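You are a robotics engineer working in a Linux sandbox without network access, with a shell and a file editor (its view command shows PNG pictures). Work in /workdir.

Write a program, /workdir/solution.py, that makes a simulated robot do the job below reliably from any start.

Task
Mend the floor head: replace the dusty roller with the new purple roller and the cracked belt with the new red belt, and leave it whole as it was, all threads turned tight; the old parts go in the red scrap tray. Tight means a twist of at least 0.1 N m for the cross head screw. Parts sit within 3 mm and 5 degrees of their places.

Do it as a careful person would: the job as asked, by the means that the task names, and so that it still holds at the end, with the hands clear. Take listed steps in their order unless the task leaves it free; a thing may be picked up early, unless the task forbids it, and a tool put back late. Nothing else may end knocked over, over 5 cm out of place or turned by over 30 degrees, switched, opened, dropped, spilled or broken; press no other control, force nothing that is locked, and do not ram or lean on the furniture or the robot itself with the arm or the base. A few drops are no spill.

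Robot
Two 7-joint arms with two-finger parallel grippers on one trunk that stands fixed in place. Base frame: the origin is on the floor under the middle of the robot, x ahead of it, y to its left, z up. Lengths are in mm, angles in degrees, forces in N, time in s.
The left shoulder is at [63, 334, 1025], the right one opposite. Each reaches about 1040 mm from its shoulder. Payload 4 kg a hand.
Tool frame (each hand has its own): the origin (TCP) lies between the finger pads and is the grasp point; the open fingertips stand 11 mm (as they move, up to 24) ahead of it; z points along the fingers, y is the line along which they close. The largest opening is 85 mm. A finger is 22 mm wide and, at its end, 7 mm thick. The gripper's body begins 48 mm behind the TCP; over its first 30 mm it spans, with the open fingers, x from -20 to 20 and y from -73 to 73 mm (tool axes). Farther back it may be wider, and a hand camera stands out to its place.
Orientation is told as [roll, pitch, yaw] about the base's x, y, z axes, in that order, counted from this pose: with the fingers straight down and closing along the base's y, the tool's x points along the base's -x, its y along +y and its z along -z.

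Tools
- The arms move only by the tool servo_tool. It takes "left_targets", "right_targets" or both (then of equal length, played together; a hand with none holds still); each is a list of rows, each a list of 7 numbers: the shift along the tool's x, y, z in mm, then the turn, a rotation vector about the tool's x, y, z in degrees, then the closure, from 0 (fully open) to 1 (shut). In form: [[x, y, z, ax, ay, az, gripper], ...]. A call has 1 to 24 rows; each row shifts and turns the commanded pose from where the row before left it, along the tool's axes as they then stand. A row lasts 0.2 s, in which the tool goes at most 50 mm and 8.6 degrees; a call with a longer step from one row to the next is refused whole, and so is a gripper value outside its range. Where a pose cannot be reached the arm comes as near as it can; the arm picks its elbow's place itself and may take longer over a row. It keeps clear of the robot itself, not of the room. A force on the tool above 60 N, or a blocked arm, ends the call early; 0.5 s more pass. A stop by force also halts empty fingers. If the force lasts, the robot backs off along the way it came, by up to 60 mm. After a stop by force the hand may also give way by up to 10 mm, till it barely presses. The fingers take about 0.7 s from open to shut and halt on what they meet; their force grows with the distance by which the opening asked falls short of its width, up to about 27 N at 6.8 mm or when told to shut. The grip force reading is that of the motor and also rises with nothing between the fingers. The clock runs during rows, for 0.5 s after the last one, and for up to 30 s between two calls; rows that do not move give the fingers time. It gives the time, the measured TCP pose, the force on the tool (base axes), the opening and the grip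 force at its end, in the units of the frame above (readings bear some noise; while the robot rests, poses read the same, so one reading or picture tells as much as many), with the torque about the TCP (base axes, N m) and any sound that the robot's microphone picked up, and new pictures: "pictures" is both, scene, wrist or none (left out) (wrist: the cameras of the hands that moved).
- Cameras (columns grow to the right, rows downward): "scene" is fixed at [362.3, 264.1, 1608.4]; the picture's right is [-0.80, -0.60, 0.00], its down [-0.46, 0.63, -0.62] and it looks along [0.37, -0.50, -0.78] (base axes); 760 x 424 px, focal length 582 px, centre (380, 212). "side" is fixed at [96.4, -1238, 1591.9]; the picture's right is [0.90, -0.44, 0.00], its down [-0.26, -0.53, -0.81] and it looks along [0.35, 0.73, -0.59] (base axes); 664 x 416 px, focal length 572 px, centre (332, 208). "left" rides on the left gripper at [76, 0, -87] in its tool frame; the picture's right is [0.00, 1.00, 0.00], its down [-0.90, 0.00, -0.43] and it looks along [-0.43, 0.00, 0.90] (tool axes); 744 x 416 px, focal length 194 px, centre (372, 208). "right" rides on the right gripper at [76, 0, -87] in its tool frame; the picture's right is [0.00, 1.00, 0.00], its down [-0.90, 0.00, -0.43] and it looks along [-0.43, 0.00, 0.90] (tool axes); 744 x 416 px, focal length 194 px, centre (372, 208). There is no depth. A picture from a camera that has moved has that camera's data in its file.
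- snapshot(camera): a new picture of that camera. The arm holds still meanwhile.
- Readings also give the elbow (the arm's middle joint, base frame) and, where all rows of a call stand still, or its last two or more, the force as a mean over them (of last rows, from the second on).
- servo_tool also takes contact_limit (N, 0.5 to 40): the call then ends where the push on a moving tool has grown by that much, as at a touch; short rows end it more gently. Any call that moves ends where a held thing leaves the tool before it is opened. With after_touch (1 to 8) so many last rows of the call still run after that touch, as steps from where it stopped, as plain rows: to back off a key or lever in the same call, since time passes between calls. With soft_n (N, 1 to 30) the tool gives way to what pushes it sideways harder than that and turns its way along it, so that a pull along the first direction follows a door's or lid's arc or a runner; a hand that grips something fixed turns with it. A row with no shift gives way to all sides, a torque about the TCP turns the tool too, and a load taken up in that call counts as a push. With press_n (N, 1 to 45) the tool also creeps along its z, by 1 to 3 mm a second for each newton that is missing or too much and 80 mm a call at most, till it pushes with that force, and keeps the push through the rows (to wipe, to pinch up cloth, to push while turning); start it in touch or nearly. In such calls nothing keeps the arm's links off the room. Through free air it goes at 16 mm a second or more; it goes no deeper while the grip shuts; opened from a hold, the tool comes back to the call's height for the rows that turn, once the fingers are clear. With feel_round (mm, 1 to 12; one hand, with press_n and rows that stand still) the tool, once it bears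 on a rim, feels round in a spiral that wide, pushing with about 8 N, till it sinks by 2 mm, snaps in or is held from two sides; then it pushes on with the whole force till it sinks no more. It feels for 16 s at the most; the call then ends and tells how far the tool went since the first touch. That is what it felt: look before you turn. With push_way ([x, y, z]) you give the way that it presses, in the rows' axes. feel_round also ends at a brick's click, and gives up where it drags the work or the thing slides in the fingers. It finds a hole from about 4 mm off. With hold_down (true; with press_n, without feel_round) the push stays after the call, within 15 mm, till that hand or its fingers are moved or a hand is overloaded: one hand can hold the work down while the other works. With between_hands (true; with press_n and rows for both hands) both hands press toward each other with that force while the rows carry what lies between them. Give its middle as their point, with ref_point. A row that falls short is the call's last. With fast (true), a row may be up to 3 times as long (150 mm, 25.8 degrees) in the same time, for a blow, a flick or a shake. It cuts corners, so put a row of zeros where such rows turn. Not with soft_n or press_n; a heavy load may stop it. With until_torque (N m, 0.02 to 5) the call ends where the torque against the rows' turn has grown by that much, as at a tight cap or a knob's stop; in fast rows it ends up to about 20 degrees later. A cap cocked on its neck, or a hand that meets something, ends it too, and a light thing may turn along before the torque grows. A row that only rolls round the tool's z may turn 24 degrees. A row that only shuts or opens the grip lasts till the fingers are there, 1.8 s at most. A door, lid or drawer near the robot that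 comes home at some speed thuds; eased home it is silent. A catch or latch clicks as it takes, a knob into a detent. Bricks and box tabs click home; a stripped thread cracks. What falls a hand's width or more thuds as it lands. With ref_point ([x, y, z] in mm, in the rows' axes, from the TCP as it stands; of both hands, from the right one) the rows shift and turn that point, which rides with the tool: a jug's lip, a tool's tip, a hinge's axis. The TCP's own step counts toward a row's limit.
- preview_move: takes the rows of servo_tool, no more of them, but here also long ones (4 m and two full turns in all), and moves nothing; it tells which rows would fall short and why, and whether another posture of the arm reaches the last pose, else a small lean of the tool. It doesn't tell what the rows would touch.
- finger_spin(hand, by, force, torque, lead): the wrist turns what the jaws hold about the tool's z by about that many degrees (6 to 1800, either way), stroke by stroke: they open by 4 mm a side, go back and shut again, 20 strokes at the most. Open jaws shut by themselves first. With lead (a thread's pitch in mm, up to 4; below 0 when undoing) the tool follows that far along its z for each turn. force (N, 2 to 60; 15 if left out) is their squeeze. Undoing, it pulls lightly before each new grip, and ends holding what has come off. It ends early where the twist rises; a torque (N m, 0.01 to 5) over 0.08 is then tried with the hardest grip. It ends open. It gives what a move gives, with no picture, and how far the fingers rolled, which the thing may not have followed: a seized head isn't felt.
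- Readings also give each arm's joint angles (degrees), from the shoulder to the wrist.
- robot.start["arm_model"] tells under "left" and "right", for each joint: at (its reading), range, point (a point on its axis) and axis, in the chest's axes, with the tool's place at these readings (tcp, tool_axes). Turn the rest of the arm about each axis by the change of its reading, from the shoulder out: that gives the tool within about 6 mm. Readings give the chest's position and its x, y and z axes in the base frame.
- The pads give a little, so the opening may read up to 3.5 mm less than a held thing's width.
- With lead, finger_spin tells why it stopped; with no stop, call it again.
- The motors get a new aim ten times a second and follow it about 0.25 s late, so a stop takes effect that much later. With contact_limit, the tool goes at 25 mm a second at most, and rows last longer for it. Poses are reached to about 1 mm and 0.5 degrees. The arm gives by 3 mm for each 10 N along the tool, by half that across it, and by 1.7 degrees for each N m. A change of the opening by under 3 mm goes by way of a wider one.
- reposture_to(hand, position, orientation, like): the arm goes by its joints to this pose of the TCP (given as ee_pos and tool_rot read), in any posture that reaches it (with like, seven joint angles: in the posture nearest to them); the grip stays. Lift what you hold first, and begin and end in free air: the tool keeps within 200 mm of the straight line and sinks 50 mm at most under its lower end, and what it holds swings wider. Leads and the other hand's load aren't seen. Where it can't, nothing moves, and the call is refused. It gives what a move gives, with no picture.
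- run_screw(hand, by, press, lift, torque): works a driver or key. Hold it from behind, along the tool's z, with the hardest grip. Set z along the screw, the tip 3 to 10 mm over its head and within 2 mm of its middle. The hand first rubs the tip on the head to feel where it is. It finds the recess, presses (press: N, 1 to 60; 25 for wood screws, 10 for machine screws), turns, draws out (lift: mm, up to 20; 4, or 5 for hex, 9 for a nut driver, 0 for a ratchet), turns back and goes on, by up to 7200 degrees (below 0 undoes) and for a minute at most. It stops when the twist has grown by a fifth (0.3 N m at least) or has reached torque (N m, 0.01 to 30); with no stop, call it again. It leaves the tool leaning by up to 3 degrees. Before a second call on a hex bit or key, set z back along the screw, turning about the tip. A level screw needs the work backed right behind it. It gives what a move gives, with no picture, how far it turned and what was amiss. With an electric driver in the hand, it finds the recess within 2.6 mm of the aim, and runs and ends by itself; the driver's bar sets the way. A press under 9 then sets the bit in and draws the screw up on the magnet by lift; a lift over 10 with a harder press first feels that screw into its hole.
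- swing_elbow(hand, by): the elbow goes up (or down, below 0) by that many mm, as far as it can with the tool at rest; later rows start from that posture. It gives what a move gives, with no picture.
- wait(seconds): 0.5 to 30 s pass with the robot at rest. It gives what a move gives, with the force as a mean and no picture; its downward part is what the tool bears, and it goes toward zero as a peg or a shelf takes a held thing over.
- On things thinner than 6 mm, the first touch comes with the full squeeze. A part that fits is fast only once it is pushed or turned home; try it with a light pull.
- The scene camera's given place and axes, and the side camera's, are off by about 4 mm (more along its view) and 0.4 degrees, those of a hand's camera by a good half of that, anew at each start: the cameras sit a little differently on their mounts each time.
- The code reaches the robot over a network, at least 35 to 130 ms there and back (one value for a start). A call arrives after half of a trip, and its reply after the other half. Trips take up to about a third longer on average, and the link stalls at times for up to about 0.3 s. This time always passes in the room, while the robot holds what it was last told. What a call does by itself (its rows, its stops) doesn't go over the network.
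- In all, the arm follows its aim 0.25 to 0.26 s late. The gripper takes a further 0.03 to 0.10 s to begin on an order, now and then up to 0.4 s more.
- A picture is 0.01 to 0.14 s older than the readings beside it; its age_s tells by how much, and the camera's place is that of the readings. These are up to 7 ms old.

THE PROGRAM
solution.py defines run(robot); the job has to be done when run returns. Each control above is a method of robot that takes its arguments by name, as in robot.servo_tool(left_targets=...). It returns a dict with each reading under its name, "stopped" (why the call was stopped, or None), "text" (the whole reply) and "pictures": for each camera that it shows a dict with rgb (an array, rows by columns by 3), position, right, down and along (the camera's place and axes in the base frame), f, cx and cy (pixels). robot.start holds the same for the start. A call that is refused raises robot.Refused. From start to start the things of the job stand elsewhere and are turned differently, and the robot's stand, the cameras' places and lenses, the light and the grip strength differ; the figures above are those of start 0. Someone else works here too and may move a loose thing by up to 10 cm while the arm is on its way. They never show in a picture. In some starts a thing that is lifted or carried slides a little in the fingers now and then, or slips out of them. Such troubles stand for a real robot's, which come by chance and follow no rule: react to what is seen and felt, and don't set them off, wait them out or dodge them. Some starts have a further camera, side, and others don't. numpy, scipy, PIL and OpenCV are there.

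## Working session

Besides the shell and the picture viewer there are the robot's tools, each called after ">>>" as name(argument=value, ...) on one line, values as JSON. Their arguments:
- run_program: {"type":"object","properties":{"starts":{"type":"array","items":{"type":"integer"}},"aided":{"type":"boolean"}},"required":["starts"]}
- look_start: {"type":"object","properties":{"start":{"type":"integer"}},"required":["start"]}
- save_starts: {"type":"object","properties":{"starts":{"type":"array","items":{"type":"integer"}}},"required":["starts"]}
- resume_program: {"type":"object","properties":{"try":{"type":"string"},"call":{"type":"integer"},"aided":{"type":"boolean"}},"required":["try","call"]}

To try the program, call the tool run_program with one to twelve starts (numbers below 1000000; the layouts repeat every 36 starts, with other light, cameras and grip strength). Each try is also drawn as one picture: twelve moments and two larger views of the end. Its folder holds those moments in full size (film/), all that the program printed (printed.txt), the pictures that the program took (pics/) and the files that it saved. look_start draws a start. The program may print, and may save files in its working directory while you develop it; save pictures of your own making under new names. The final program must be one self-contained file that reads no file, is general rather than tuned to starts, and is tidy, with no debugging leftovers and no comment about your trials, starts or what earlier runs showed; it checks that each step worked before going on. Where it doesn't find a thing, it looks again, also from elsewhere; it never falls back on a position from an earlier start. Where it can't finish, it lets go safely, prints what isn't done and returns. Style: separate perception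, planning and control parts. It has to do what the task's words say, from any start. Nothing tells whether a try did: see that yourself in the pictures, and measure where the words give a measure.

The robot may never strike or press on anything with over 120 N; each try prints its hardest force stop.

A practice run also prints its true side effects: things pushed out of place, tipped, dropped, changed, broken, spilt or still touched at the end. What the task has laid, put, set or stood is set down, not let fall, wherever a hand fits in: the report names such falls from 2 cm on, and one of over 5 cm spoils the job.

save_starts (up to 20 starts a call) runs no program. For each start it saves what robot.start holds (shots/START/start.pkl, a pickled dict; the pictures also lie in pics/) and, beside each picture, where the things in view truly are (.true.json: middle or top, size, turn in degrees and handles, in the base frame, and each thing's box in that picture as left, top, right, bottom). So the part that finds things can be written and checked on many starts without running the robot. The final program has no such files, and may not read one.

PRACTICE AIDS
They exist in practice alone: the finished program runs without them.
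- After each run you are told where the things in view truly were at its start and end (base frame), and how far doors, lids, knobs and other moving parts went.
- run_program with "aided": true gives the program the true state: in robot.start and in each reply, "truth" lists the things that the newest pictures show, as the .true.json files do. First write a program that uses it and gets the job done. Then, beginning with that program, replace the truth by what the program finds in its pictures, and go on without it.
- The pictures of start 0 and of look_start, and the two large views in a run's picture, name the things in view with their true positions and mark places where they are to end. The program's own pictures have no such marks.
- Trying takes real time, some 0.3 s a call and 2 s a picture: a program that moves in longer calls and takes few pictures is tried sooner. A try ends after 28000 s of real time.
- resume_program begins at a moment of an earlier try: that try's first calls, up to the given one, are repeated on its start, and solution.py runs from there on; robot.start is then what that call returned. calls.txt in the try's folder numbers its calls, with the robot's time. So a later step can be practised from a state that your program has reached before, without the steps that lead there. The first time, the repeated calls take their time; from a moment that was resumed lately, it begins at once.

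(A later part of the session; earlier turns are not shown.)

>>> run_program(starts=[272,290,298,303,308,297,304,291,310,311,313,317])

```text
start 272: the program ran to its end; ended at 945 s after 474 calls; force stops 0; side effects: none; picture: runs/102_start272/film.png
truly, at the start (base frame, mm): purple roller middle [604.0, -30.0, 738.0], turned -28.0 degrees; red belt middle [539.0, -486.0, 724.0], turned 148.0 degrees; yellow belt cover middle [685.0, -146.0, 767.0], turned -90.0 degrees; grey sole plate middle [685.0, -263.0, 786.0], turned -90.0 degrees; dusty roller middle [647.0, -253.0, 760.0], turned -90.0 degrees; scrap top [658.0, -570.0, 724.0], turned -90.0 degrees; address label middle [713.0, 250.0, 795.0], turned -90.0 degrees; label feeder middle [761.0, 250.0, 757.0], turned -90.0 degrees
truly, at the end (base frame, mm): purple roller middle [647.0, -253.0, 760.0], turned -90.0 degrees; red belt middle [676.0, -149.0, 760.0], turned -89.0 degrees; yellow belt cover middle [685.0, -146.0, 767.0], turned -90.0 degrees; grey sole plate middle [685.0, -264.0, 786.0], turned -90.0 degrees; cross head screw middle [693.0, -188.0, 781.0], turned 145.0 degrees; dusty roller middle [660.0, -585.0, 742.0], turned 0.0 degrees; cracked belt middle [659.0, -544.0, 737.0], turned -89.0 degrees; scrap top [659.0, -571.0, 724.0], turned -90.0 degrees; blue mailer right front ear middle [477.0, 461.0, 721.0], turned to -0.0 degrees (shut 90.0, open 0.0); blue mailer right wall top middle [560.0, 415.0, 721.0], turned to 0.0 degrees (shut 90.0, open 0.0); blue mailer right inner wall middle [560.0, 381.0, 721.0], turned to 0.0 degrees (shut 90.0, open 0.0); blue mailer right outer wall middle [560.0, 450.0, 721.0], turned to -0.0 degrees (shut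 90.0, open 0.0); electric cross screwdriver middle [829.0, -462.0, 879.0], turned -90.0 degrees; red scrap tray middle [659.0, -571.0, 732.0], turned -90.0 degrees; yellow bristle strip middle [610.0, -725.0, 785.0], turned -90.0 degrees; blue mailer front wall middle [475.0, 580.0, 721.0], turned to 0.0 degrees (shut 90.0, open 0.0)
truly, parts that move: blue mailer right front ear turns from 90 (shut) to 0 (open) degrees: -0 at the start, -0 to -0 on the way, -0 at the end; blue mailer right wall top turns from 90 (shut) to 0 (open) degrees: 0 at the start, 0 to 0 on the way, 0 at the end; blue mailer right inner wall turns from 90 (shut) to 0 (open) degrees: 0 at the start, 0 to 0 on the way, 0 at the end; blue mailer right outer wall turns from 90 (shut) to 0 (open) degrees: -0 at the start, -0 to -0 on the way, -0 at the end; blue mailer front wall turns from 90 (shut) to 0 (open) degrees: 0 at the start, 0 to 0 on the way, 0 at the end; blue mailer right back ear turns from 90 (shut) to 0 (open) degrees: 0 at the start, 0 to 0 on the way, 0 at the end; blue mailer back wall turns from 90 (shut) to 0 (open) degrees: -0 at the start, -0 to -0 on the way, -0 at the end; blue mailer left front ear turns from 90 (shut) to 0 (open) degrees: -0 at the start, -0 to -0 on the way, -0 at the end
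The floor head is mended.

start 290: the program ran to its end; ended at 954 s after 471 calls; force stops 0; side effects: none; picture: runs/102_start290/film.png
truly, at the start (base frame, mm): purple roller middle [694.0, -57.0, 738.0], turned 170.0 degrees; red belt middle [504.0, -199.0, 724.0], turned -110.0 degrees; yellow belt cover middle [685.0, -146.0, 767.0], turned -90.0 degrees; grey sole plate middle [685.0, -263.0, 786.0], turned -90.0 degrees; dusty roller middle [647.0, -253.0, 760.0], turned -90.0 degrees; scrap top [658.0, -570.0, 724.0], turned -90.0 degrees; address label middle [713.0, 250.0, 795.0], turned -90.0 degrees; label feeder middle [761.0, 250.0, 757.0], turned -90.0 degrees; leaflet middle [892.0, -118.0, 868.0], turned -89.0 degrees
truly, at the end (base frame, mm): purple roller middle [647.0, -253.0, 760.0], turned -90.0 degrees; red belt middle [676.0, -148.0, 760.0], turned -90.0 degrees; yellow belt cover middle [685.0, -146.0, 767.0], turned -90.0 degrees; grey sole plate middle [685.0, -263.0, 786.0], turned -90.0 degrees; cross head screw middle [693.0, -188.0, 781.0], turned 11.0 degrees; dusty roller middle [656.0, -583.0, 742.0], turned 180.0 degrees; cracked belt middle [657.0, -543.0, 737.0], turned -90.0 degrees; scrap top [658.0, -570.0, 724.0], turned -90.0 degrees; blue mailer right front ear middle [477.0, 461.0, 721.0], turned to -0.0 degrees (shut 90.0, open 0.0); blue mailer right wall top middle [560.0, 415.0, 721.0], turned to 0.0 degrees (shut 90.0, open 0.0); blue mailer right inner wall middle [560.0, 381.0, 721.0], turned to 0.0 degrees (shut 90.0, open 0.0); blue mailer right outer wall middle [560.0, 450.0, 721.0], turned to -0.0 degrees (shut 90.0, open 0.0); electric cross screwdriver middle [831.0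, -461.0, 879.0], turned -90.0 degrees; red scrap tray middle [658.0, -570.0, 732.0], turned -90.0 degrees; yellow bristle strip middle [610.0, -725.0, 785.0], turned -90.0 degrees; blue mailer front wall middle [475.0, 580.0, 721.0], turned to 0.0 degrees (shut 90.0, open 0.0)
truly, parts that move: blue mailer right front ear turns from 90 (shut) to 0 (open) degrees: -0 at the start, -0 to -0 on the way, -0 at the end; blue mailer right wall top turns from 90 (shut) to 0 (open) degrees: 0 at the start, 0 to 0 on the way, 0 at the end; blue mailer right inner wall turns from 90 (shut) to 0 (open) degrees: 0 at the start, 0 to 0 on the way, 0 at the end; blue mailer right outer wall turns from 90 (shut) to 0 (open) degrees: -0 at the start, -0 to -0 on the way, -0 at the end; blue mailer front wall turns from 90 (shut) to 0 (open) degrees: 0 at the start, 0 to 0 on the way, 0 at the end; blue mailer right back ear turns from 90 (shut) to 0 (open) degrees: 0 at the start, 0 to 0 on the way, 0 at the end; blue mailer back wall turns from 90 (shut) to 0 (open) degrees: -0 at the start, -0 to -0 on the way, -0 at the end; blue mailer left front ear turns from 90 (shut) to 0 (open) degrees: -0 at the start, -0 to -0 on the way, -0 at the end
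The floor head is mended.

start 298: the program ran to its end; ended at 835 s after 433 calls; force stops 0; side effects: none; picture: runs/102_start298/film.png
truly, at the start (base frame, mm): purple roller middle [674.0, -68.0, 738.0], turned 6.0 degrees; red belt middle [584.0, -435.0, 741.0], turned -90.0 degrees; yellow belt cover middle [685.0, -146.0, 767.0], turned -90.0 degrees; grey sole plate middle [685.0, -263.0, 786.0], turned -90.0 degrees; cross head screw middle [693.0, -188.0, 781.0], turned -90.0 degrees; cross head screw middle [693.0, -354.0, 781.0], turned -90.0 degrees; cross head screw middle [741.0, -205.0, 781.0], turned -90.0 degrees; dusty roller middle [647.0, -253.0, 760.0], turned -90.0 degrees; scrap top [658.0, -570.0, 724.0], turned -90.0 degrees; electric cross screwdriver middle [829.0, -460.0, 879.0], turned -90.0 degrees; red scrap tray middle [658.0, -570.0, 732.0], turned -90.0 degrees; yellow bristle strip middle [610.0, -725.0, 785.0], turned -90.0 degrees
truly, at the end (base frame, mm): purple roller middle [647.0, -254.0, 760.0], turned -90.0 degrees; red belt middle [676.0, -149.0, 760.0], turned -90.0 degrees; yellow belt cover middle [685.0, -146.0, 767.0], turned -90.0 degrees; grey sole plate middle [685.0, -263.0, 786.0], turned -90.0 degrees; cross head screw middle [693.0, -188.0, 781.0], turned -1.0 degrees; cross head screw middle [693.0, -354.0, 781.0], turned -176.0 degrees; cross head screw middle [741.0, -205.0, 781.0], turned -15.0 degrees; dusty roller middle [660.0, -591.0, 743.0], turned -1.0 degrees; cracked belt middle [657.0, -544.0, 737.0], turned -90.0 degrees; scrap top [659.0, -572.0, 724.0], turned -90.0 degrees; blue mailer right front ear middle [477.0, 461.0, 721.0], turned to -0.0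 degrees (shut 90.0, open 0.0); blue mailer right wall top middle [560.0, 415.0, 721.0], turned to 0.0 degrees (shut 90.0, open 0.0); blue mailer right inner wall middle [560.0, 381.0, 721.0], turned to 0.0 degrees (shut 90.0, open 0.0); blue mailer right outer wall middle [560.0, 450.0, 721.0], turned to -0.0 degrees (shut 90.0, open 0.0); electric cross screwdriver middle [830.0, -460.0, 879.0], turned -90.0 degrees; red scrap tray middle [659.0, -572.0, 732.0], turned -90.0 degrees
truly, parts that move: blue mailer right front ear turns from 90 (shut) to 0 (open) degrees: -0 at the start, -0 to -0 on the way, -0 at the end; blue mailer right wall top turns from 90 (shut) to 0 (open) degrees: 0 at the start, 0 to 0 on the way, 0 at the end; blue mailer right inner wall turns from 90 (shut) to 0 (open) degrees: 0 at the start, 0 to 0 on the way, 0 at the end; blue mailer right outer wall turns from 90 (shut) to 0 (open) degrees: -0 at the start, -0 to -0 on the way, -0 at the end; blue mailer front wall turns from 90 (shut) to 0 (open) degrees: 0 at the start, 0 to 0 on the way, 0 at the end; blue mailer right back ear turns from 90 (shut) to 0 (open) degrees: 0 at the start, 0 to 0 on the way, 0 at the end; electric cross screwdriver shaft turns from 0 (shut) to 360 (open) degrees: 0 at the start, 0 to 11771.7 on the way, 4675 at the end; way bar (green end pushed in: it drives in; red: o slides from -5 (shut) to 5 (open) mm: -5 at the start, -5 to 5 on the way, 5 at the end
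The floor head is mended.

start 303: the program ran to its end; ended at 931 s after 475 calls; force stops 0; side effects: none; picture: runs/102_start303/film.png
truly, at the start (base frame, mm): purple roller middle [717.0, -46.0, 738.0], turned -3.0 degrees; red belt middle [582.0, -404.0, 724.0], turned -30.0 degrees; yellow belt cover middle [685.0, -146.0, 767.0], turned -90.0 degrees; grey sole plate middle [685.0, -263.0, 786.0], turned -90.0 degrees; dusty roller middle [647.0, -253.0, 760.0], turned -90.0 degrees; scrap top [658.0, -570.0, 724.0], turned -90.0 degrees; electric cross screwdriver middle [829.0, -460.0, 879.0], turned -90.0 degrees; way bar (green end pushed in: it drives in; red: o middle [834.0, -460.0, 828.0], slid to -5.0 (shut -5.0, open 5.0); red scrap tray middle [658.0, -570.0, 732.0], turned -90.0 degrees; address label middle [713.0, 250.0, 795.0], turned -90.0 degrees; electric cross screwdriver shaft middle [828.0, -460.0, 775.0], turned to 0.0 degrees (shut 0.0, open 360.0); yellow bristle strip middle [610.0, -725.0, 785.0], turned -90.0 degrees; label feeder middle [761.0, 250.0, 757.0], turned -90.0 degrees
truly, at the end (base frame, mm): purple roller middle [647.0, -253.0, 760.0], turned -90.0 degrees; red belt middle [676.0, -149.0, 760.0], turned -89.0 degrees; yellow belt cover middle [686.0, -146.0, 767.0], turned -90.0 degrees; grey sole plate middle [686.0, -263.0, 786.0], turned -90.0 degrees; cross head screw middle [693.0, -188.0, 781.0], turned 172.0 degrees; dusty roller middle [659.0, -592.0, 742.0], turned 0.0 degrees; cracked belt middle [659.0, -544.0, 737.0], turned -90.0 degrees; scrap top [658.0, -571.0, 724.0], turned -90.0 degrees; blue mailer right front ear middle [476.0, 461.0, 721.0], turned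 to -0.0 degrees (shut 90.0, open 0.0); blue mailer right wall top middle [560.0, 415.0, 721.0], turned to 0.0 degrees (shut 90.0, open 0.0); blue mailer right inner wall middle [560.0, 381.0, 721.0], turned to 0.0 degrees (shut 90.0, open 0.0); blue mailer right outer wall middle [560.0, 450.0, 721.0], turned to -0.0 degrees (shut 90.0, open 0.0); electric cross screwdriver middle [829.0, -460.0, 879.0], turned -90.0 degrees; red scrap tray middle [658.0, -571.0, 732.0], turned -90.0 degrees; yellow bristle strip middle [610.0, -725.0, 785.0], turned -90.0 degrees; blue mailer front wall middle [475.0, 580.0, 721.0], turned to 0.0 degrees (shut 90.0, open 0.0)
truly, parts that move: way bar (green end pushed in: it drives in; red: o slides from -5 (shut) to 5 (open) mm: -5 at the start, -5 to 5 on the way, 5 at the end; electric cross screwdriver shaft turns from 0 (shut) to 360 (open) degrees: 0 at the start, 0 to 11574.1 on the way, 4540.3 at the end; blue mailer right front ear turns from 90 (shut) to 0 (open) degrees: -0 at the start, -0 to -0 on the way, -0 at the end; blue mailer right wall top turns from 90 (shut) to 0 (open) degrees: 0 at the start, 0 to 0 on the way, 0 at the end; blue mailer right inner wall turns from 90 (shut) to 0 (open) degrees: 0 at the start, 0 to 0 on the way, 0 at the end; blue mailer right outer wall turns from 90 (shut) to 0 (open) degrees: -0 at the start, -0 to -0 on the way, -0 at the end; blue mailer front wall turns from 90 (shut) to 0 (open) degrees: 0 at the start, 0 to 0 on the way, 0 at the end; blue mailer right back ear turns from 90 (shut) to 0 (open) degrees: 0 at the start, 0 to 0 on the way, 0 at the end
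The floor head is mended.

start 308: the program ran to its end; ended at 1024 s after 524 calls; force stops 0; side effects: none; picture: runs/102_start308/film.png
truly, at the start (base frame, mm): purple roller middle [604.0, -30.0, 738.0], turned -28.0 degrees; red belt middle [539.0, -486.0, 724.0], turned 148.0 degrees; yellow belt cover middle [685.0, -146.0, 767.0], turned -90.0 degrees; grey sole plate middle [685.0, -263.0, 786.0], turned -90.0 degrees; dusty roller middle [647.0, -253.0, 760.0], turned -90.0 degrees; scrap top [658.0, -570.0, 724.0], turned -90.0 degrees; address label middle [713.0, 250.0, 795.0], turned -90.0 degrees; electric cross screwdriver middle [829.0, -460.0, 879.0], turned -90.0 degrees
truly, at the end (base frame, mm): purple roller middle [647.0, -254.0, 760.0], turned -90.0 degrees; red belt middle [676.0, -149.0, 760.0], turned -90.0 degrees; yellow belt cover middle [685.0, -146.0, 767.0], turned -90.0 degrees; grey sole plate middle [685.0, -263.0, 786.0], turned -90.0 degrees; cross head screw middle [693.0, -188.0, 781.0], turned 31.0 degrees; dusty roller middle [656.0, -586.0, 742.0], turned 180.0 degrees; cracked belt middle [657.0, -544.0, 737.0], turned -90.0 degrees; scrap top [658.0, -569.0, 724.0], turned -90.0 degrees; blue mailer right front ear middle [477.0, 461.0, 721.0], turned to -0.0 degrees (shut 90.0, open 0.0); blue mailer right wall top middle [560.0, 415.0, 721.0], turned to 0.0 degrees (shut 90.0, open 0.0); blue mailer right inner wall middle [560.0, 381.0, 721.0], turned to 0.0 degrees (shut 90.0, open 0.0); blue mailer right outer wall middle [560.0, 450.0, 721.0], turned to -0.0 degrees (shut 90.0, open 0.0); electric cross screwdriver middle [830.0, -463.0, 879.0], turned -88.0 degrees; red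 scrap tray middle [658.0, -569.0, 732.0], turned -90.0 degrees; blue mailer front wall middle [475.0, 580.0, 721.0], turned to 0.0 degrees (shut 90.0, open 0.0); yellow bristle strip middle [610.0, -725.0, 785.0], turned -90.0 degrees
truly, parts that move: blue mailer right front ear turns from 90 (shut) to 0 (open) degrees: -0 at the start, -0 to -0 on the way, -0 at the end; blue mailer right wall top turns from 90 (shut) to 0 (open) degrees: 0 at the start, 0 to 0 on the way, 0 at the end; blue mailer right inner wall turns from 90 (shut) to 0 (open) degrees: 0 at the start, 0 to 0 on the way, 0 at the end; blue mailer right outer wall turns from 90 (shut) to 0 (open) degrees: -0 at the start, -0 to -0 on the way, -0 at the end; blue mailer front wall turns from 90 (shut) to 0 (open) degrees: 0 at the start, 0 to 0 on the way, 0 at the end; blue mailer right back ear turns from 90 (shut) to 0 (open) degrees: 0 at the start, 0 to 0 on the way, 0 at the end; blue mailer back wall turns from 90 (shut) to 0 (open) degrees: -0 at the start, -0 to -0 on the way, -0 at the end; blue mailer left front ear turns from 90 (shut) to 0 (open) degrees: -0 at the start, -0 to -0 on the way, -0 at the end
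The floor head is mended.

start 297: the program ran to its end; ended at 1049 s after 544 calls; force stops 0; side effects: none; picture: runs/102_start297/film.png
truly, at the start (base frame, mm): purple roller middle [552.0, -248.0, 743.0], turned -90.0 degrees; red belt middle [842.0, -364.0, 724.0], turned -87.0 degrees; yellow belt cover middle [685.0, -146.0, 767.0], turned -90.0 degrees; grey sole plate middle [685.0, -263.0, 786.0], turned -90.0 degrees; dusty roller middle [647.0, -253.0, 760.0], turned -90.0 degrees; scrap top [658.0, -570.0, 724.0], turned -90.0 degrees; yellow bristle strip middle [610.0, -725.0, 785.0], turned -90.0 degrees
truly, at the end (base frame, mm): purple roller middle [647.0, -253.0, 760.0], turned -90.0 degrees; red belt middle [677.0, -149.0, 760.0], turned -89.0 degrees; yellow belt cover middle [685.0, -146.0, 767.0], turned -90.0 degrees; grey sole plate middle [685.0, -263.0, 786.0], turned -90.0 degrees; cross head screw middle [693.0, -188.0, 781.0], turned 15.0 degrees; dusty roller middle [662.0, -590.0, 742.0], turned -179.0 degrees; cracked belt middle [660.0, -543.0, 737.0], turned -89.0 degrees; scrap top [658.0, -570.0, 724.0], turned -90.0 degrees; blue mailer right front ear middle [477.0, 461.0, 721.0], turned to -0.0 degrees (shut 90.0, open 0.0); blue mailer right wall top middle [560.0, 415.0, 721.0], turned to 0.0 degrees (shut 90.0, open 0.0); blue mailer right inner wall middle [560.0, 381.0, 721.0], turned to 0.0 degrees (shut 90.0, open 0.0); blue mailer right outer wall middle [560.0, 450.0, 721.0], turned to -0.0 degrees (shut 90.0, open 0.0); electric cross screwdriver middle [829.0, -459.0, 879.0], turned -90.0 degrees; red scrap tray middle [658.0, -570.0, 732.0], turned -90.0 degrees; yellow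 bristle strip middle [610.0, -725.0, 785.0], turned -90.0 degrees; blue mailer front wall middle [475.0, 580.0, 721.0], turned to 0.0 degrees (shut 90.0, open 0.0)
truly, parts that move: blue mailer right front ear turns from 90 (shut) to 0 (open) degrees: -0 at the start, -0 to -0 on the way, -0 at the end; blue mailer right wall top turns from 90 (shut) to 0 (open) degrees: 0 at the start, 0 to 0 on the way, 0 at the end; blue mailer right inner wall turns from 90 (shut) to 0 (open) degrees: 0 at the start, 0 to 0 on the way, 0 at the end; blue mailer right outer wall turns from 90 (shut) to 0 (open) degrees: -0 at the start, -0 to -0 on the way, -0 at the end; blue mailer front wall turns from 90 (shut) to 0 (open) degrees: 0 at the start, 0 to 0 on the way, 0 at the end; blue mailer right back ear turns from 90 (shut) to 0 (open) degrees: 0 at the start, 0 to 0 on the way, 0 at the end; blue mailer back wall turns from 90 (shut) to 0 (open) degrees: -0 at the start, -0 to -0 on the way, -0 at the end; blue mailer left front ear turns from 90 (shut) to 0 (open) degrees: -0 at the start, -0 to -0 on the way, -0 at the end
The floor head is mended.

start 304: the program ran to its end; ended at 1158 s after 600 calls; force stops 0; side effects: none; picture: runs/102_start304/film.png
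truly, at the start (base frame, mm): purple roller middle [552.0, -248.0, 743.0], turned -90.0 degrees; red belt middle [827.0, -327.0, 724.0], turned 52.0 degrees; yellow belt cover middle [685.0, -146.0, 767.0], turned -90.0 degrees; grey sole plate middle [685.0, -263.0, 786.0], turned -90.0 degrees; cross head screw middle [693.0, -188.0, 781.0], turned -90.0 degrees; cross head screw middle [741.0, -205.0, 781.0], turned -90.0 degrees; dusty roller middle [647.0, -253.0, 760.0], turned -90.0 degrees; scrap top [658.0, -570.0, 724.0], turned -90.0 degrees; electric cross screwdriver middle [829.0, -460.0, 879.0], turned -90.0 degrees; red scrap tray middle [658.0, -570.0, 732.0], turned -90.0 degrees; yellow bristle strip middle [610.0, -725.0, 785.0], turned -90.0 degrees
truly, at the end (base frame, mm): purple roller middle [647.0, -253.0, 760.0], turned -90.0 degrees; red belt middle [677.0, -148.0, 760.0], turned -90.0 degrees; yellow belt cover middle [685.0, -146.0, 767.0], turned -90.0 degrees; grey sole plate middle [685.0, -263.0, 786.0], turned -90.0 degrees; cross head screw middle [693.0, -188.0, 781.0], turned -87.0 degrees; cross head screw middle [741.0, -205.0, 781.0], turned 18.0 degrees; dusty roller middle [655.0, -592.0, 742.0], turned -1.0 degrees; cracked belt middle [656.0, -543.0, 737.0], turned -91.0 degrees; scrap top [658.0, -571.0, 724.0], turned -90.0 degrees; blue mailer right front ear middle [476.0, 461.0, 721.0], turned to -0.0 degrees (shut 90.0, open 0.0); blue mailer right wall top middle [560.0, 415.0, 721.0], turned to 0.0 degrees (shut 90.0, open 0.0); blue mailer right inner wall middle [560.0, 381.0, 721.0], turned to 0.0 degrees (shut 90.0, open 0.0); blue mailer right outer wall middle [560.0, 450.0, 721.0], turned to -0.0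 degrees (shut 90.0, open 0.0); electric cross screwdriver middle [830.0, -458.0, 879.0], turned -90.0 degrees; red scrap tray middle [658.0, -571.0, 732.0], turned -90.0 degrees; blue mailer front wall middle [475.0, 580.0, 721.0], turned to 0.0 degrees (shut 90.0, open 0.0)
truly, parts that move: blue mailer right front ear turns from 90 (shut) to 0 (open) degrees: -0 at the start, -0 to -0 on the way, -0 at the end; blue mailer right wall top turns from 90 (shut) to 0 (open) degrees: 0 at the start, 0 to 0 on the way, 0 at the end; blue mailer right inner wall turns from 90 (shut) to 0 (open) degrees: 0 at the start, 0 to 0 on the way, 0 at the end; blue mailer right outer wall turns from 90 (shut) to 0 (open) degrees: -0 at the start, -0 to -0 on the way, -0 at the end; blue mailer front wall turns from 90 (shut) to 0 (open) degrees: 0 at the start, 0 to 0 on the way, 0 at the end; blue mailer right back ear turns from 90 (shut) to 0 (open) degrees: 0 at the start, 0 to 0 on the way, 0 at the end; way bar (green end pushed in: it drives in; red: o slides from -5 (shut) to 5 (open) mm: -5 at the start, -5 to 5 on the way, 5 at the end; electric cross screwdriver shaft turns from 0 (shut) to 360 (open) degrees: 0 at the start, 0 to 13648.8 on the way, 6490 at the end
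The floor head is mended.

start 291: the program ran to its end; ended at 798 s after 426 calls; force stops 0; side effects: none; picture: runs/102_start291/film.png
truly, at the start (base frame, mm): purple roller middle [552.0, -248.0, 743.0], turned -90.0 degrees; red belt middle [611.0, -476.0, 733.0], turned -113.0 degrees; yellow belt cover middle [685.0, -146.0, 767.0], turned -90.0 degrees; grey sole plate middle [685.0, -263.0, 786.0], turned -90.0 degrees; dusty roller middle [647.0, -253.0, 760.0], turned -90.0 degrees; scrap top [658.0, -570.0, 724.0], turned -90.0 degrees; yellow bristle strip middle [610.0, -725.0, 785.0], turned -90.0 degrees; red scrap tray middle [658.0, -570.0, 732.0], turned -90.0 degrees; electric cross screwdriver middle [829.0, -460.0, 879.0], turned -90.0 degrees; green bristle strip middle [660.0, -725.0, 785.0], turned -90.0 degrees
truly, at the end (base frame, mm): purple roller middle [647.0, -253.0, 760.0], turned -90.0 degrees; red belt middle [676.0, -149.0, 760.0], turned -90.0 degrees; yellow belt cover middle [685.0, -146.0, 767.0], turned -90.0 degrees; grey sole plate middle [685.0, -263.0, 786.0], turned -90.0 degrees; cross head screw middle [693.0, -188.0, 781.0], turned 28.0 degrees; dusty roller middle [658.0, -583.0, 742.0], turned -179.0 degrees; cracked belt middle [658.0, -544.0, 737.0], turned -89.0 degrees; scrap top [658.0, -569.0, 724.0], turned -90.0 degrees; blue mailer right front ear middle [476.0, 461.0, 721.0], turned to -0.0 degrees (shut 90.0, open 0.0); blue mailer right wall top middle [560.0, 415.0, 721.0], turned to 0.0 degrees (shut 90.0, open 0.0); blue mailer right inner wall middle [560.0, 381.0, 721.0], turned to 0.0 degrees (shut 90.0, open 0.0); blue mailer right outer wall middle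 [560.0, 450.0, 721.0], turned to -0.0 degrees (shut 90.0, open 0.0); electric cross screwdriver middle [827.0, -459.0, 879.0], turned -90.0 degrees; red scrap tray middle [658.0, -569.0, 732.0], turned -90.0 degrees; blue mailer front wall middle [475.0, 580.0, 721.0], turned to 0.0 degrees (shut 90.0, open 0.0); yellow bristle strip middle [610.0, -725.0, 785.0], turned -90.0 degrees
truly, parts that move: blue mailer right front ear turns from 90 (shut) to 0 (open) degrees: -0 at the start, -0 to -0 on the way, -0 at the end; blue mailer right wall top turns from 90 (shut) to 0 (open) degrees: 0 at the start, 0 to 0 on the way, 0 at the end; blue mailer right inner wall turns from 90 (shut) to 0 (open) degrees: 0 at the start, 0 to 0 on the way, 0 at the end; blue mailer right outer wall turns from 90 (shut) to 0 (open) degrees: -0 at the start, -0 to -0 on the way, -0 at the end; blue mailer front wall turns from 90 (shut) to 0 (open) degrees: 0 at the start, 0 to 0 on the way, 0 at the end; blue mailer right back ear turns from 90 (shut) to 0 (open) degrees: 0 at the start, 0 to 0 on the way, 0 at the end; way bar (green end pushed in: it drives in; red: o slides from -5 (shut) to 5 (open) mm: -5 at the start, -5 to 5 on the way, 5 at the end; electric cross screwdriver shaft turns from 0 (shut) to 360 (open) degrees: 0 at the start, 0 to 11778.1 on the way, 4675 at the end
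The floor head is mended.

start 310: the program ran to its end; ended at 796 s after 425 calls; force stops 0; side effects: none; picture: runs/102_start310/film.png
truly, at the start (base frame, mm): purple roller middle [552.0, -248.0, 743.0], turned -90.0 degrees; red belt middle [567.0, -397.0, 733.0], turned -68.0 degrees; yellow belt cover middle [685.0, -146.0, 767.0], turned -90.0 degrees; grey sole plate middle [685.0, -263.0, 786.0], turned -90.0 degrees; cross head screw middle [693.0, -188.0, 781.0], turned -90.0 degrees; cross head screw middle [693.0, -354.0, 781.0], turned -90.0 degrees; cross head screw middle [741.0, -205.0, 781.0], turned -90.0 degrees; dusty roller middle [647.0, -253.0, 760.0], turned -90.0 degrees; scrap top [658.0, -570.0, 724.0], turned -90.0 degrees; electric cross screwdriver middle [829.0, -460.0, 879.0], turned -90.0 degrees; red scrap tray middle [658.0, -570.0, 732.0], turned -90.0 degrees; yellow bristle strip middle [610.0, -725.0, 785.0], turned -90.0 degrees
truly, at the end (base frame, mm): purple roller middle [647.0, -253.0, 760.0], turned -90.0 degrees; red belt middle [677.0, -149.0, 760.0], turned -89.0 degrees; yellow belt cover middle [685.0, -146.0, 767.0], turned -90.0 degrees; grey sole plate middle [685.0, -263.0, 786.0], turned -90.0 degrees; cross head screw middle [693.0, -188.0, 781.0], turned 160.0 degrees; cross head screw middle [693.0, -354.0, 781.0], turned 161.0 degrees; cross head screw middle [741.0, -205.0, 781.0], turned 66.0 degrees; dusty roller middle [661.0, -583.0, 742.0], turned -179.0 degrees; cracked belt middle [659.0, -541.0, 737.0], turned -89.0 degrees; scrap top [658.0, -570.0, 724.0], turned -90.0 degrees; blue mailer right front ear middle [476.0, 461.0, 721.0], turned to -0.0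 degrees (shut 90.0, open 0.0); blue mailer right wall top middle [560.0, 415.0, 721.0], turned to 0.0 degrees (shut 90.0, open 0.0); blue mailer right inner wall middle [560.0, 381.0, 721.0], turned to 0.0 degrees (shut 90.0, open 0.0); blue mailer right outer wall middle [560.0, 450.0, 721.0], turned to -0.0 degrees (shut 90.0, open 0.0); electric cross screwdriver middle [829.0, -457.0, 879.0], turned -90.0 degrees; red scrap tray middle [658.0, -570.0, 732.0], turned -90.0 degrees
truly, parts that move: blue mailer right front ear turns from 90 (shut) to 0 (open) degrees: -0 at the start, -0 to -0 on the way, -0 at the end; blue mailer right wall top turns from 90 (shut) to 0 (open) degrees: 0 at the start, 0 to 0 on the way, 0 at the end; blue mailer right inner wall turns from 90 (shut) to 0 (open) degrees: 0 at the start, 0 to 0 on the way, 0 at the end; blue mailer right outer wall turns from 90 (shut) to 0 (open) degrees: -0 at the start, -0 to -0 on the way, -0 at the end; blue mailer front wall turns from 90 (shut) to 0 (open) degrees: 0 at the start, 0 to 0 on the way, 0 at the end; way bar (green end pushed in: it drives in; red: o slides from -5 (shut) to 5 (open) mm: -5 at the start, -5 to 5 on the way, 5 at the end; electric cross screwdriver shaft turns from 0 (shut) to 360 (open) degrees: 0 at the start, 0 to 11915.7 on the way, 4966 at the end
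The floor head is mended.

start 311: the program ran to its end; ended at 897 s after 460 calls; force stops 0; side effects: none; picture: runs/102_start311/film.png
truly, at the start (base frame, mm): purple roller middle [552.0, -248.0, 743.0], turned -90.0 degrees; red belt middle [583.0, -389.0, 724.0], turned -51.0 degrees; yellow belt cover middle [685.0, -146.0, 767.0], turned -90.0 degrees; grey sole plate middle [685.0, -263.0, 786.0], turned -90.0 degrees; dusty roller middle [647.0, -253.0, 760.0], turned -90.0 degrees; scrap top [658.0, -570.0, 724.0], turned -90.0 degrees; electric cross screwdriver middle [829.0, -460.0, 879.0], turned -90.0 degrees; red scrap tray middle [658.0, -570.0, 732.0], turned -90.0 degrees; way bar (green end pushed in: it drives in; red: o middle [834.0, -460.0, 828.0], slid to -5.0 (shut -5.0, open 5.0); electric cross screwdriver shaft middle [828.0, -460.0, 775.0], turned to 0.0 degrees (shut 0.0, open 360.0); address label middle [713.0, 250.0, 795.0], turned -90.0 degrees; yellow bristle strip middle [610.0, -725.0, 785.0], turned -90.0 degrees; green bristle strip middle [660.0, -725.0, 785.0], turned -90.0 degrees; green bristle strip middle [710.0, -725.0, 785.0], turned -90.0 degrees; label feeder middle [761.0, 250.0, 757.0], turned -90.0 degrees; yellow bristle strip middle [760.0, -725.0, 785.0], turned -90.0 degrees
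truly, at the end (base frame, mm): purple roller middle [647.0, -254.0, 760.0], turned -90.0 degrees; red belt middle [677.0, -149.0, 760.0], turned -90.0 degrees; yellow belt cover middle [685.0, -146.0, 767.0], turned -90.0 degrees; grey sole plate middle [685.0, -263.0, 786.0], turned -90.0 degrees; cross head screw middle [693.0, -188.0, 781.0], turned 137.0 degrees; dusty roller middle [663.0, -589.0, 743.0], turned 0.0 degrees; cracked belt middle [660.0, -542.0, 737.0], turned -89.0 degrees; scrap top [658.0, -570.0, 724.0], turned -90.0 degrees; blue mailer right front ear middle [477.0, 461.0, 721.0], turned to -0.0 degrees (shut 90.0, open 0.0); blue mailer right wall top middle [560.0, 415.0, 721.0], turned to 0.0 degrees (shut 90.0, open 0.0); blue mailer right inner wall middle [560.0, 381.0, 721.0], turned to 0.0 degrees (shut 90.0, open 0.0); blue mailer right outer wall middle [560.0, 450.0, 721.0], turned to -0.0 degrees (shut 90.0, open 0.0); electric cross screwdriver middle [830.0, -460.0, 879.0], turned -90.0 degrees; red scrap tray middle [658.0, -570.0, 732.0], turned -90.0 degrees; yellow bristle strip middle [610.0, -725.0, 785.0], turned -90.0 degrees; blue mailer front wall middle [475.0, 580.0, 721.0], turned to 0.0 degrees (shut 90.0, open 0.0)
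truly, parts that move: way bar (green end pushed in: it drives in; red: o slides from -5 (shut) to 5 (open) mm: -5 at the start, -5 to 5 on the way, 5 at the end; electric cross screwdriver shaft turns from 0 (shut) to 360 (open) degrees: 0 at the start, 0 to 11619.5 on the way, 4483.1 at the end; blue mailer right front ear turns from 90 (shut) to 0 (open) degrees: -0 at the start, -0 to -0 on the way, -0 at the end; blue mailer right wall top turns from 90 (shut) to 0 (open) degrees: 0 at the start, 0 to 0 on the way, 0 at the end; blue mailer right inner wall turns from 90 (shut) to 0 (open) degrees: 0 at the start, 0 to 0 on the way, 0 at the end; blue mailer right outer wall turns from 90 (shut) to 0 (open) degrees: -0 at the start, -0 to -0 on the way, -0 at the end; blue mailer front wall turns from 90 (shut) to 0 (open) degrees: 0 at the start, 0 to 0 on the way, 0 at the end
The floor head is mended.

start 313: the program ran to its end; ended at 884 s after 460 calls; force stops 0; side effects: none; picture: runs/102_start313/film.png
truly, at the start (base frame, mm): purple roller middle [552.0, -248.0, 743.0], turned -90.0 degrees; red belt middle [593.0, -332.0, 724.0], turned 73.0 degrees; yellow belt cover middle [685.0, -146.0, 767.0], turned -90.0 degrees; grey sole plate middle [685.0, -263.0, 786.0], turned -90.0 degrees; dusty roller middle [647.0, -253.0, 760.0], turned -90.0 degrees; scrap top [658.0, -570.0, 724.0], turned -90.0 degrees; address label middle [713.0, 250.0, 795.0], turned -90.0 degrees; electric cross screwdriver middle [829.0, -460.0, 879.0], turned -90.0 degrees; red scrap tray middle [658.0, -570.0, 732.0], turned -90.0 degrees; label feeder middle [761.0, 250.0, 757.0], turned -90.0 degrees; way bar (green end pushed in: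 it drives in; red: o middle [834.0, -460.0, 828.0], slid to -5.0 (shut -5.0, open 5.0)
truly, at the end (base frame, mm): purple roller middle [647.0, -254.0, 760.0], turned -90.0 degrees; red belt middle [676.0, -149.0, 760.0], turned -89.0 degrees; yellow belt cover middle [685.0, -146.0, 767.0], turned -90.0 degrees; grey sole plate middle [685.0, -263.0, 786.0], turned -90.0 degrees; cross head screw middle [693.0, -188.0, 781.0], turned 106.0 degrees; dusty roller middle [661.0, -591.0, 743.0], turned 0.0 degrees; cracked belt middle [658.0, -543.0, 737.0], turned -90.0 degrees; scrap top [658.0, -571.0, 724.0], turned -90.0 degrees; blue mailer right front ear middle [477.0, 461.0, 721.0], turned to -0.0 degrees (shut 90.0, open 0.0); blue mailer right wall top middle [560.0, 415.0, 721.0], turned to 0.0 degrees (shut 90.0, open 0.0); blue mailer right inner wall middle [560.0, 381.0, 721.0], turned to 0.0 degrees (shut 90.0, open 0.0); blue mailer right outer wall middle [560.0, 450.0, 721.0], turned to -0.0 degrees (shut 90.0, open 0.0); electric cross screwdriver middle [830.0, -460.0, 879.0], turned -90.0 degrees; red scrap tray middle [658.0, -571.0, 732.0], turned -90.0 degrees; yellow bristle strip middle [610.0, -725.0, 785.0], turned -90.0 degrees; blue mailer front wall middle [475.0, 580.0, 721.0], turned to 0.0 degrees (shut 90.0, open 0.0)
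truly, parts that move: way bar (green end pushed in: it drives in; red: o slides from -5 (shut) to 5 (open) mm: -5 at the start, -5 to 5 on the way, 5 at the end; blue mailer right front ear turns from 90 (shut) to 0 (open) degrees: -0 at the start, -0 to -0 on the way, -0 at the end; blue mailer right wall top turns from 90 (shut) to 0 (open) degrees: 0 at the start, 0 to 0 on the way, 0 at the end; blue mailer right inner wall turns from 90 (shut) to 0 (open) degrees: 0 at the start, 0 to 0 on the way, 0 at the end; blue mailer right outer wall turns from 90 (shut) to 0 (open) degrees: -0 at the start, -0 to -0 on the way, -0 at the end; blue mailer front wall turns from 90 (shut) to 0 (open) degrees: 0 at the start, 0 to 0 on the way, 0 at the end; blue mailer right back ear turns from 90 (shut) to 0 (open) degrees: 0 at the start, 0 to 0 on the way, 0 at the end; electric cross screwdriver shaft turns from 0 (shut) to 360 (open) degrees: 0 at the start, 0 to 11912.2 on the way, 4730.1 at the end
The floor head is mended.

start 317: the program ran to its end; ended at 772 s after 426 calls; force stops 0; side effects: none; picture: runs/102_start317/film.png
truly, at the start (base frame, mm): purple roller middle [552.0, -248.0, 743.0], turned -90.0 degrees; red belt middle [584.0, -435.0, 741.0], turned -90.0 degrees; yellow belt cover middle [685.0, -146.0, 767.0], turned -90.0 degrees; grey sole plate middle [685.0, -263.0, 786.0], turned -90.0 degrees; cross head screw middle [693.0, -354.0, 781.0], turned -90.0 degrees; dusty roller middle [647.0, -253.0, 760.0], turned -90.0 degrees; scrap top [658.0, -570.0, 724.0], turned -90.0 degrees; address label middle [713.0, 250.0, 795.0], turned -90.0 degrees; label feeder middle [761.0, 250.0, 757.0], turned -90.0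 degrees; blue mailer right inner wall middle [560.0, 381.0, 721.0], turned to 0.0 degrees (shut 90.0, open 0.0); electric cross screwdriver middle [829.0, -460.0, 879.0], turned -90.0 degrees; blue mailer right wall top middle [560.0, 415.0, 721.0], turned to 0.0 degrees (shut 90.0, open 0.0); red scrap tray middle [658.0, -570.0, 732.0], turned -90.0 degrees; leaflet middle [896.0, -139.0, 868.0], turned -87.0 degrees; yellow bristle strip middle [610.0, -725.0, 785.0], turned -90.0 degrees
truly, at the end (base frame, mm): purple roller middle [647.0, -253.0, 760.0], turned -90.0 degrees; red belt middle [676.0, -149.0, 760.0], turned -90.0 degrees; yellow belt cover middle [685.0, -145.0, 767.0], turned -90.0 degrees; grey sole plate middle [685.0, -263.0, 786.0], turned -90.0 degrees; cross head screw middle [693.0, -188.0, 781.0], turned 139.0 degrees; dusty roller middle [656.0, -590.0, 742.0], turned 180.0 degrees; cracked belt middle [656.0, -542.0, 737.0], turned -90.0 degrees; scrap top [658.0, -570.0, 724.0], turned -90.0 degrees; blue mailer right front ear middle [476.0, 461.0, 721.0], turned to -0.0 degrees (shut 90.0, open 0.0); blue mailer right wall top middle [560.0, 415.0, 721.0], turned to 0.0 degrees (shut 90.0, open 0.0); blue mailer right inner wall middle [560.0, 381.0, 721.0], turned to 0.0 degrees (shut 90.0, open 0.0); blue mailer right outer wall middle [560.0, 450.0, 721.0], turned to -0.0 degrees (shut 90.0, open 0.0); electric cross screwdriver middle [830.0, -459.0, 879.0], turned -90.0 degrees; red scrap tray middle [658.0, -570.0, 732.0], turned -90.0 degrees; yellow bristle strip middle [610.0, -725.0, 785.0], turned -90.0 degrees; blue mailer front wall middle [475.0, 580.0, 721.0], turned to 0.0 degrees (shut 90.0, open 0.0)
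truly, parts that move: blue mailer right inner wall turns from 90 (shut) to 0 (open) degrees: 0 at the start, 0 to 0 on the way, 0 at the end; blue mailer right wall top turns from 90 (shut) to 0 (open) degrees: 0 at the start, 0 to 0 on the way, 0 at the end; blue mailer right front ear turns from 90 (shut) to 0 (open) degrees: -0 at the start, -0 to -0 on the way, -0 at the end; blue mailer right outer wall turns from 90 (shut) to 0 (open) degrees: -0 at the start, -0 to -0 on the way, -0 at the end; blue mailer front wall turns from 90 (shut) to 0 (open) degrees: 0 at the start, 0 to 0 on the way, 0 at the end; blue mailer right back ear turns from 90 (shut) to 0 (open) degrees: 0 at the start, 0 to 0 on the way, 0 at the end; way bar (green end pushed in: it drives in; red: o slides from -5 (shut) to 5 (open) mm: -5 at the start, -5 to 5 on the way, 5 at the end; electric cross screwdriver shaft turns from 0 (shut) to 360 (open) degrees: 0 at the start, 0 to 11084.5 on the way, 3950.5 at the end
The floor head is mended.
```

```bash
cd /workdir; ls -la solution.py; wc -l solution.py; for d in runs/102_start*; do echo $d $(grep -c " wait" $d/calls.txt) $(wc -l < $d/calls.txt); done; for d in runs/102_start*; do echo "== $d"; cat $d/printed.txt | tail -5; done
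```

```text
-rw-r--r-- 1 agent agent 93431 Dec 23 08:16 solution.py
1982 solution.py
runs/102_start272 0 474
runs/102_start290 0 471
runs/102_start291 0 426
runs/102_start297 2 544
runs/102_start298 0 433
runs/102_start303 0 475
runs/102_start304 5 600
runs/102_start308 2 524
runs/102_start310 0 425
runs/102_start311 0 460
runs/102_start313 0 460
runs/102_start317 0 426
== runs/102_start272
The floor head is mended.
== runs/102_start290
The floor head is mended.
== runs/102_start291
The floor head is mended.
== runs/102_start297
The floor head is mended.
== runs/102_start298
The floor head is mended.
== runs/102_start303
The floor head is mended.
== runs/102_start304
The floor head is mended.
== runs/102_start308
The floor head is mended.
== runs/102_start310
The floor head is mended.
== runs/102_start311
The floor head is mended.
== runs/102_start313
The floor head is mended.
== runs/102_start317
The floor head is mended.
```

```bash
cd /workdir; ls src; grep -n "wait(" solution.py; grep -n "print(" solution.py; grep -n "open(" solution.py | head; grep -n "truth" solution.py | head
```

```text
a_head.py
b_shapes.py
c_perception.py
d_planning.py
e_control.py
f_job.py
x_dev.py
815:        def footprint(solid):
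819:        taken = cKDTree(np.concatenate([footprint(solid) for solid in solids])[:, :2])
825:            points = spots[:, None] + footprint(moved(kind.solids, pose)[0])
1979:            print(f"Stopped because {trouble}. Not done: {'; '.join(name for name, _ in steps_left)}.")
1982:    print("The floor head is mended.")
```

```bash
cd /workdir; grep -n '"wait"\|\.wait\|wait' solution.py | head -20; for s in 297 304 308; do echo "=== $s"; grep -n -B14 -A3 " wait" runs/102_start$s/calls.txt | cut -c1-210; done
```

```text
1366:        self.link.act("wait", seconds=1)
=== 297
339-339 686.0 s servo_tool
340-340 686.1 s snapshot
341-341 688.5 s servo_tool
342-342 688.5 s snapshot
343-343 690.2 s servo_tool
344-344 690.2 s snapshot
345-345 691.6 s preview_move
346-346 693.0 s servo_tool
347-347 697.5 s servo_tool
348-348 697.6 s snapshot
349-349 699.8 s servo_tool
350-350 701.4 s servo_tool
351-351 703.4 s servo_tool
352-352 704.8 s servo_tool
353:353 706.3 s wait
354-354 707.3 s servo_tool
355-355 710.5 s servo_tool
356-356 711.6 s servo_tool
--
371-371 735.0 s servo_tool
372-372 737.0 s servo_tool
373-373 737.8 s servo_tool
374-374 739.2 s servo_tool
375-375 741.8 s servo_tool
376-376 744.6 s servo_tool
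377-377 744.7 s snapshot
378-378 746.2 s servo_tool
379-379 747.5 s servo_tool
380-380 749.1 s servo_tool
381-381 751.7 s servo_tool
382-382 752.7 s servo_tool
383-383 755.3 s servo_tool
384-384 757.3 s servo_tool
385:385 758.8 s wait
386-386 760.0 s servo_tool
387-387 760.6 s preview_move
388-388 763.3 s servo_tool
=== 304
33-33 75.8 s servo_tool
34-34 75.8 s snapshot
35-35 77.7 s servo_tool
36-36 77.7 s snapshot
37-37 79.6 s servo_tool
38-38 79.6 s snapshot
39-39 90.1 s preview_move
40-40 91.4 s servo_tool
41-41 95.1 s servo_tool
42-42 95.1 s snapshot
43-43 97.8 s servo_tool
44-44 99.3 s servo_tool
45-45 100.8 s servo_tool
46-46 101.6 s servo_tool
47:47 103.1 s wait
48-48 106.1 s servo_tool
49-49 107.3 s servo_tool
50-50 110.9 s servo_tool
--
54-54 113.8 s snapshot
55-55 115.6 s servo_tool
56-56 115.7 s snapshot
57-57 117.5 s servo_tool
58-58 117.6 s snapshot
59-59 128.1 s preview_move
60-60 129.6 s servo_tool
61-61 135.0 s servo_tool
62-62 137.4 s servo_tool
63-63 137.4 s snapshot
64-64 140.1 s servo_tool
65-65 141.7 s servo_tool
66-66 143.1 s servo_tool
67-67 143.9 s servo_tool
68:68 145.5 s wait
69-69 148.4 s servo_tool
70-70 149.6 s servo_tool
71-71 155.0 s servo_tool
--
76-76 160.3 s snapshot
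77-77 162.1 s servo_tool
78-78 162.2 s snapshot
79-79 164.0 s servo_tool
80-80 164.0 s snapshot
81-81 174.4 s preview_move
82-82 175.8 s servo_tool
83-83 181.2 s servo_tool
84-84 183.6 s servo_tool
85-85 183.6 s snapshot
86-86 186.2 s servo_tool
87-87 187.7 s servo_tool
88-88 189.0 s servo_tool
89-89 189.8 s servo_tool
90:90 191.4 s wait
91-91 194.3 s servo_tool
92-92 195.5 s servo_tool
93-93 200.9 s servo_tool
--
99-99 207.8 s servo_tool
100-100 207.8 s snapshot
101-101 209.9 s servo_tool
102-102 209.9 s snapshot
103-103 221.5 s preview_move
104-104 222.8 s servo_tool
105-105 228.2 s servo_tool
106-106 230.6 s servo_tool
107-107 230.7 s snapshot
108-108 233.3 s servo_tool
109-109 234.8 s servo_tool
110-110 236.9 s servo_tool
111-111 237.7 s servo_tool
112-112 238.9 s servo_tool
113:113 240.4 s wait
114-114 241.4 s servo_tool
115-115 244.4 s servo_tool
116-116 245.5 s servo_tool
--
349-349 687.8 s servo_tool
350-350 689.2 s servo_tool
351-351 692.6 s servo_tool
352-352 692.6 s snapshot
353-353 695.1 s servo_tool
354-354 695.1 s snapshot
355-355 698.5 s servo_tool
356-356 698.6 s snapshot
357-357 700.6 s servo_tool
358-358 700.7 s snapshot
359-359 703.0 s servo_tool
360-360 703.0 s snapshot
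361-361 704.8 s servo_tool
362-362 704.9 s snapshot
363:363 707.9 s wait
364-364 709.0 s servo_tool
365-365 709.1 s snapshot
366-366 714.0 s servo_tool
=== 308
194-194 386.2 s snapshot
195-195 388.0 s servo_tool
196-196 388.1 s snapshot
197-197 390.6 s servo_tool
198-198 393.3 s servo_tool
199-199 394.5 s servo_tool
200-200 398.5 s servo_tool
201-201 400.9 s servo_tool
202-202 403.2 s servo_tool
203-203 404.4 s servo_tool
204-204 408.9 s servo_tool
205-205 410.2 s servo_tool
206-206 413.4 s servo_tool
207-207 414.7 s servo_tool
208:208 416.2 s wait
209-209 419.2 s servo_tool
210-210 422.4 s servo_tool
211-211 426.4 s servo_tool
--
216-216 432.7 s snapshot
217-217 434.6 s servo_tool
218-218 434.6 s snapshot
219-219 436.5 s servo_tool
220-220 436.5 s snapshot
221-221 438.4 s servo_tool
222-222 438.4 s snapshot
223-223 440.8 s servo_tool
224-224 443.5 s servo_tool
225-225 444.3 s servo_tool
226-226 448.3 s servo_tool
227-227 450.7 s servo_tool
228-228 453.0 s servo_tool
229-229 454.8 s servo_tool
230:230 456.4 s wait
231-231 457.3 s servo_tool
232-232 460.3 s servo_tool
233-233 463.5 s servo_tool
```

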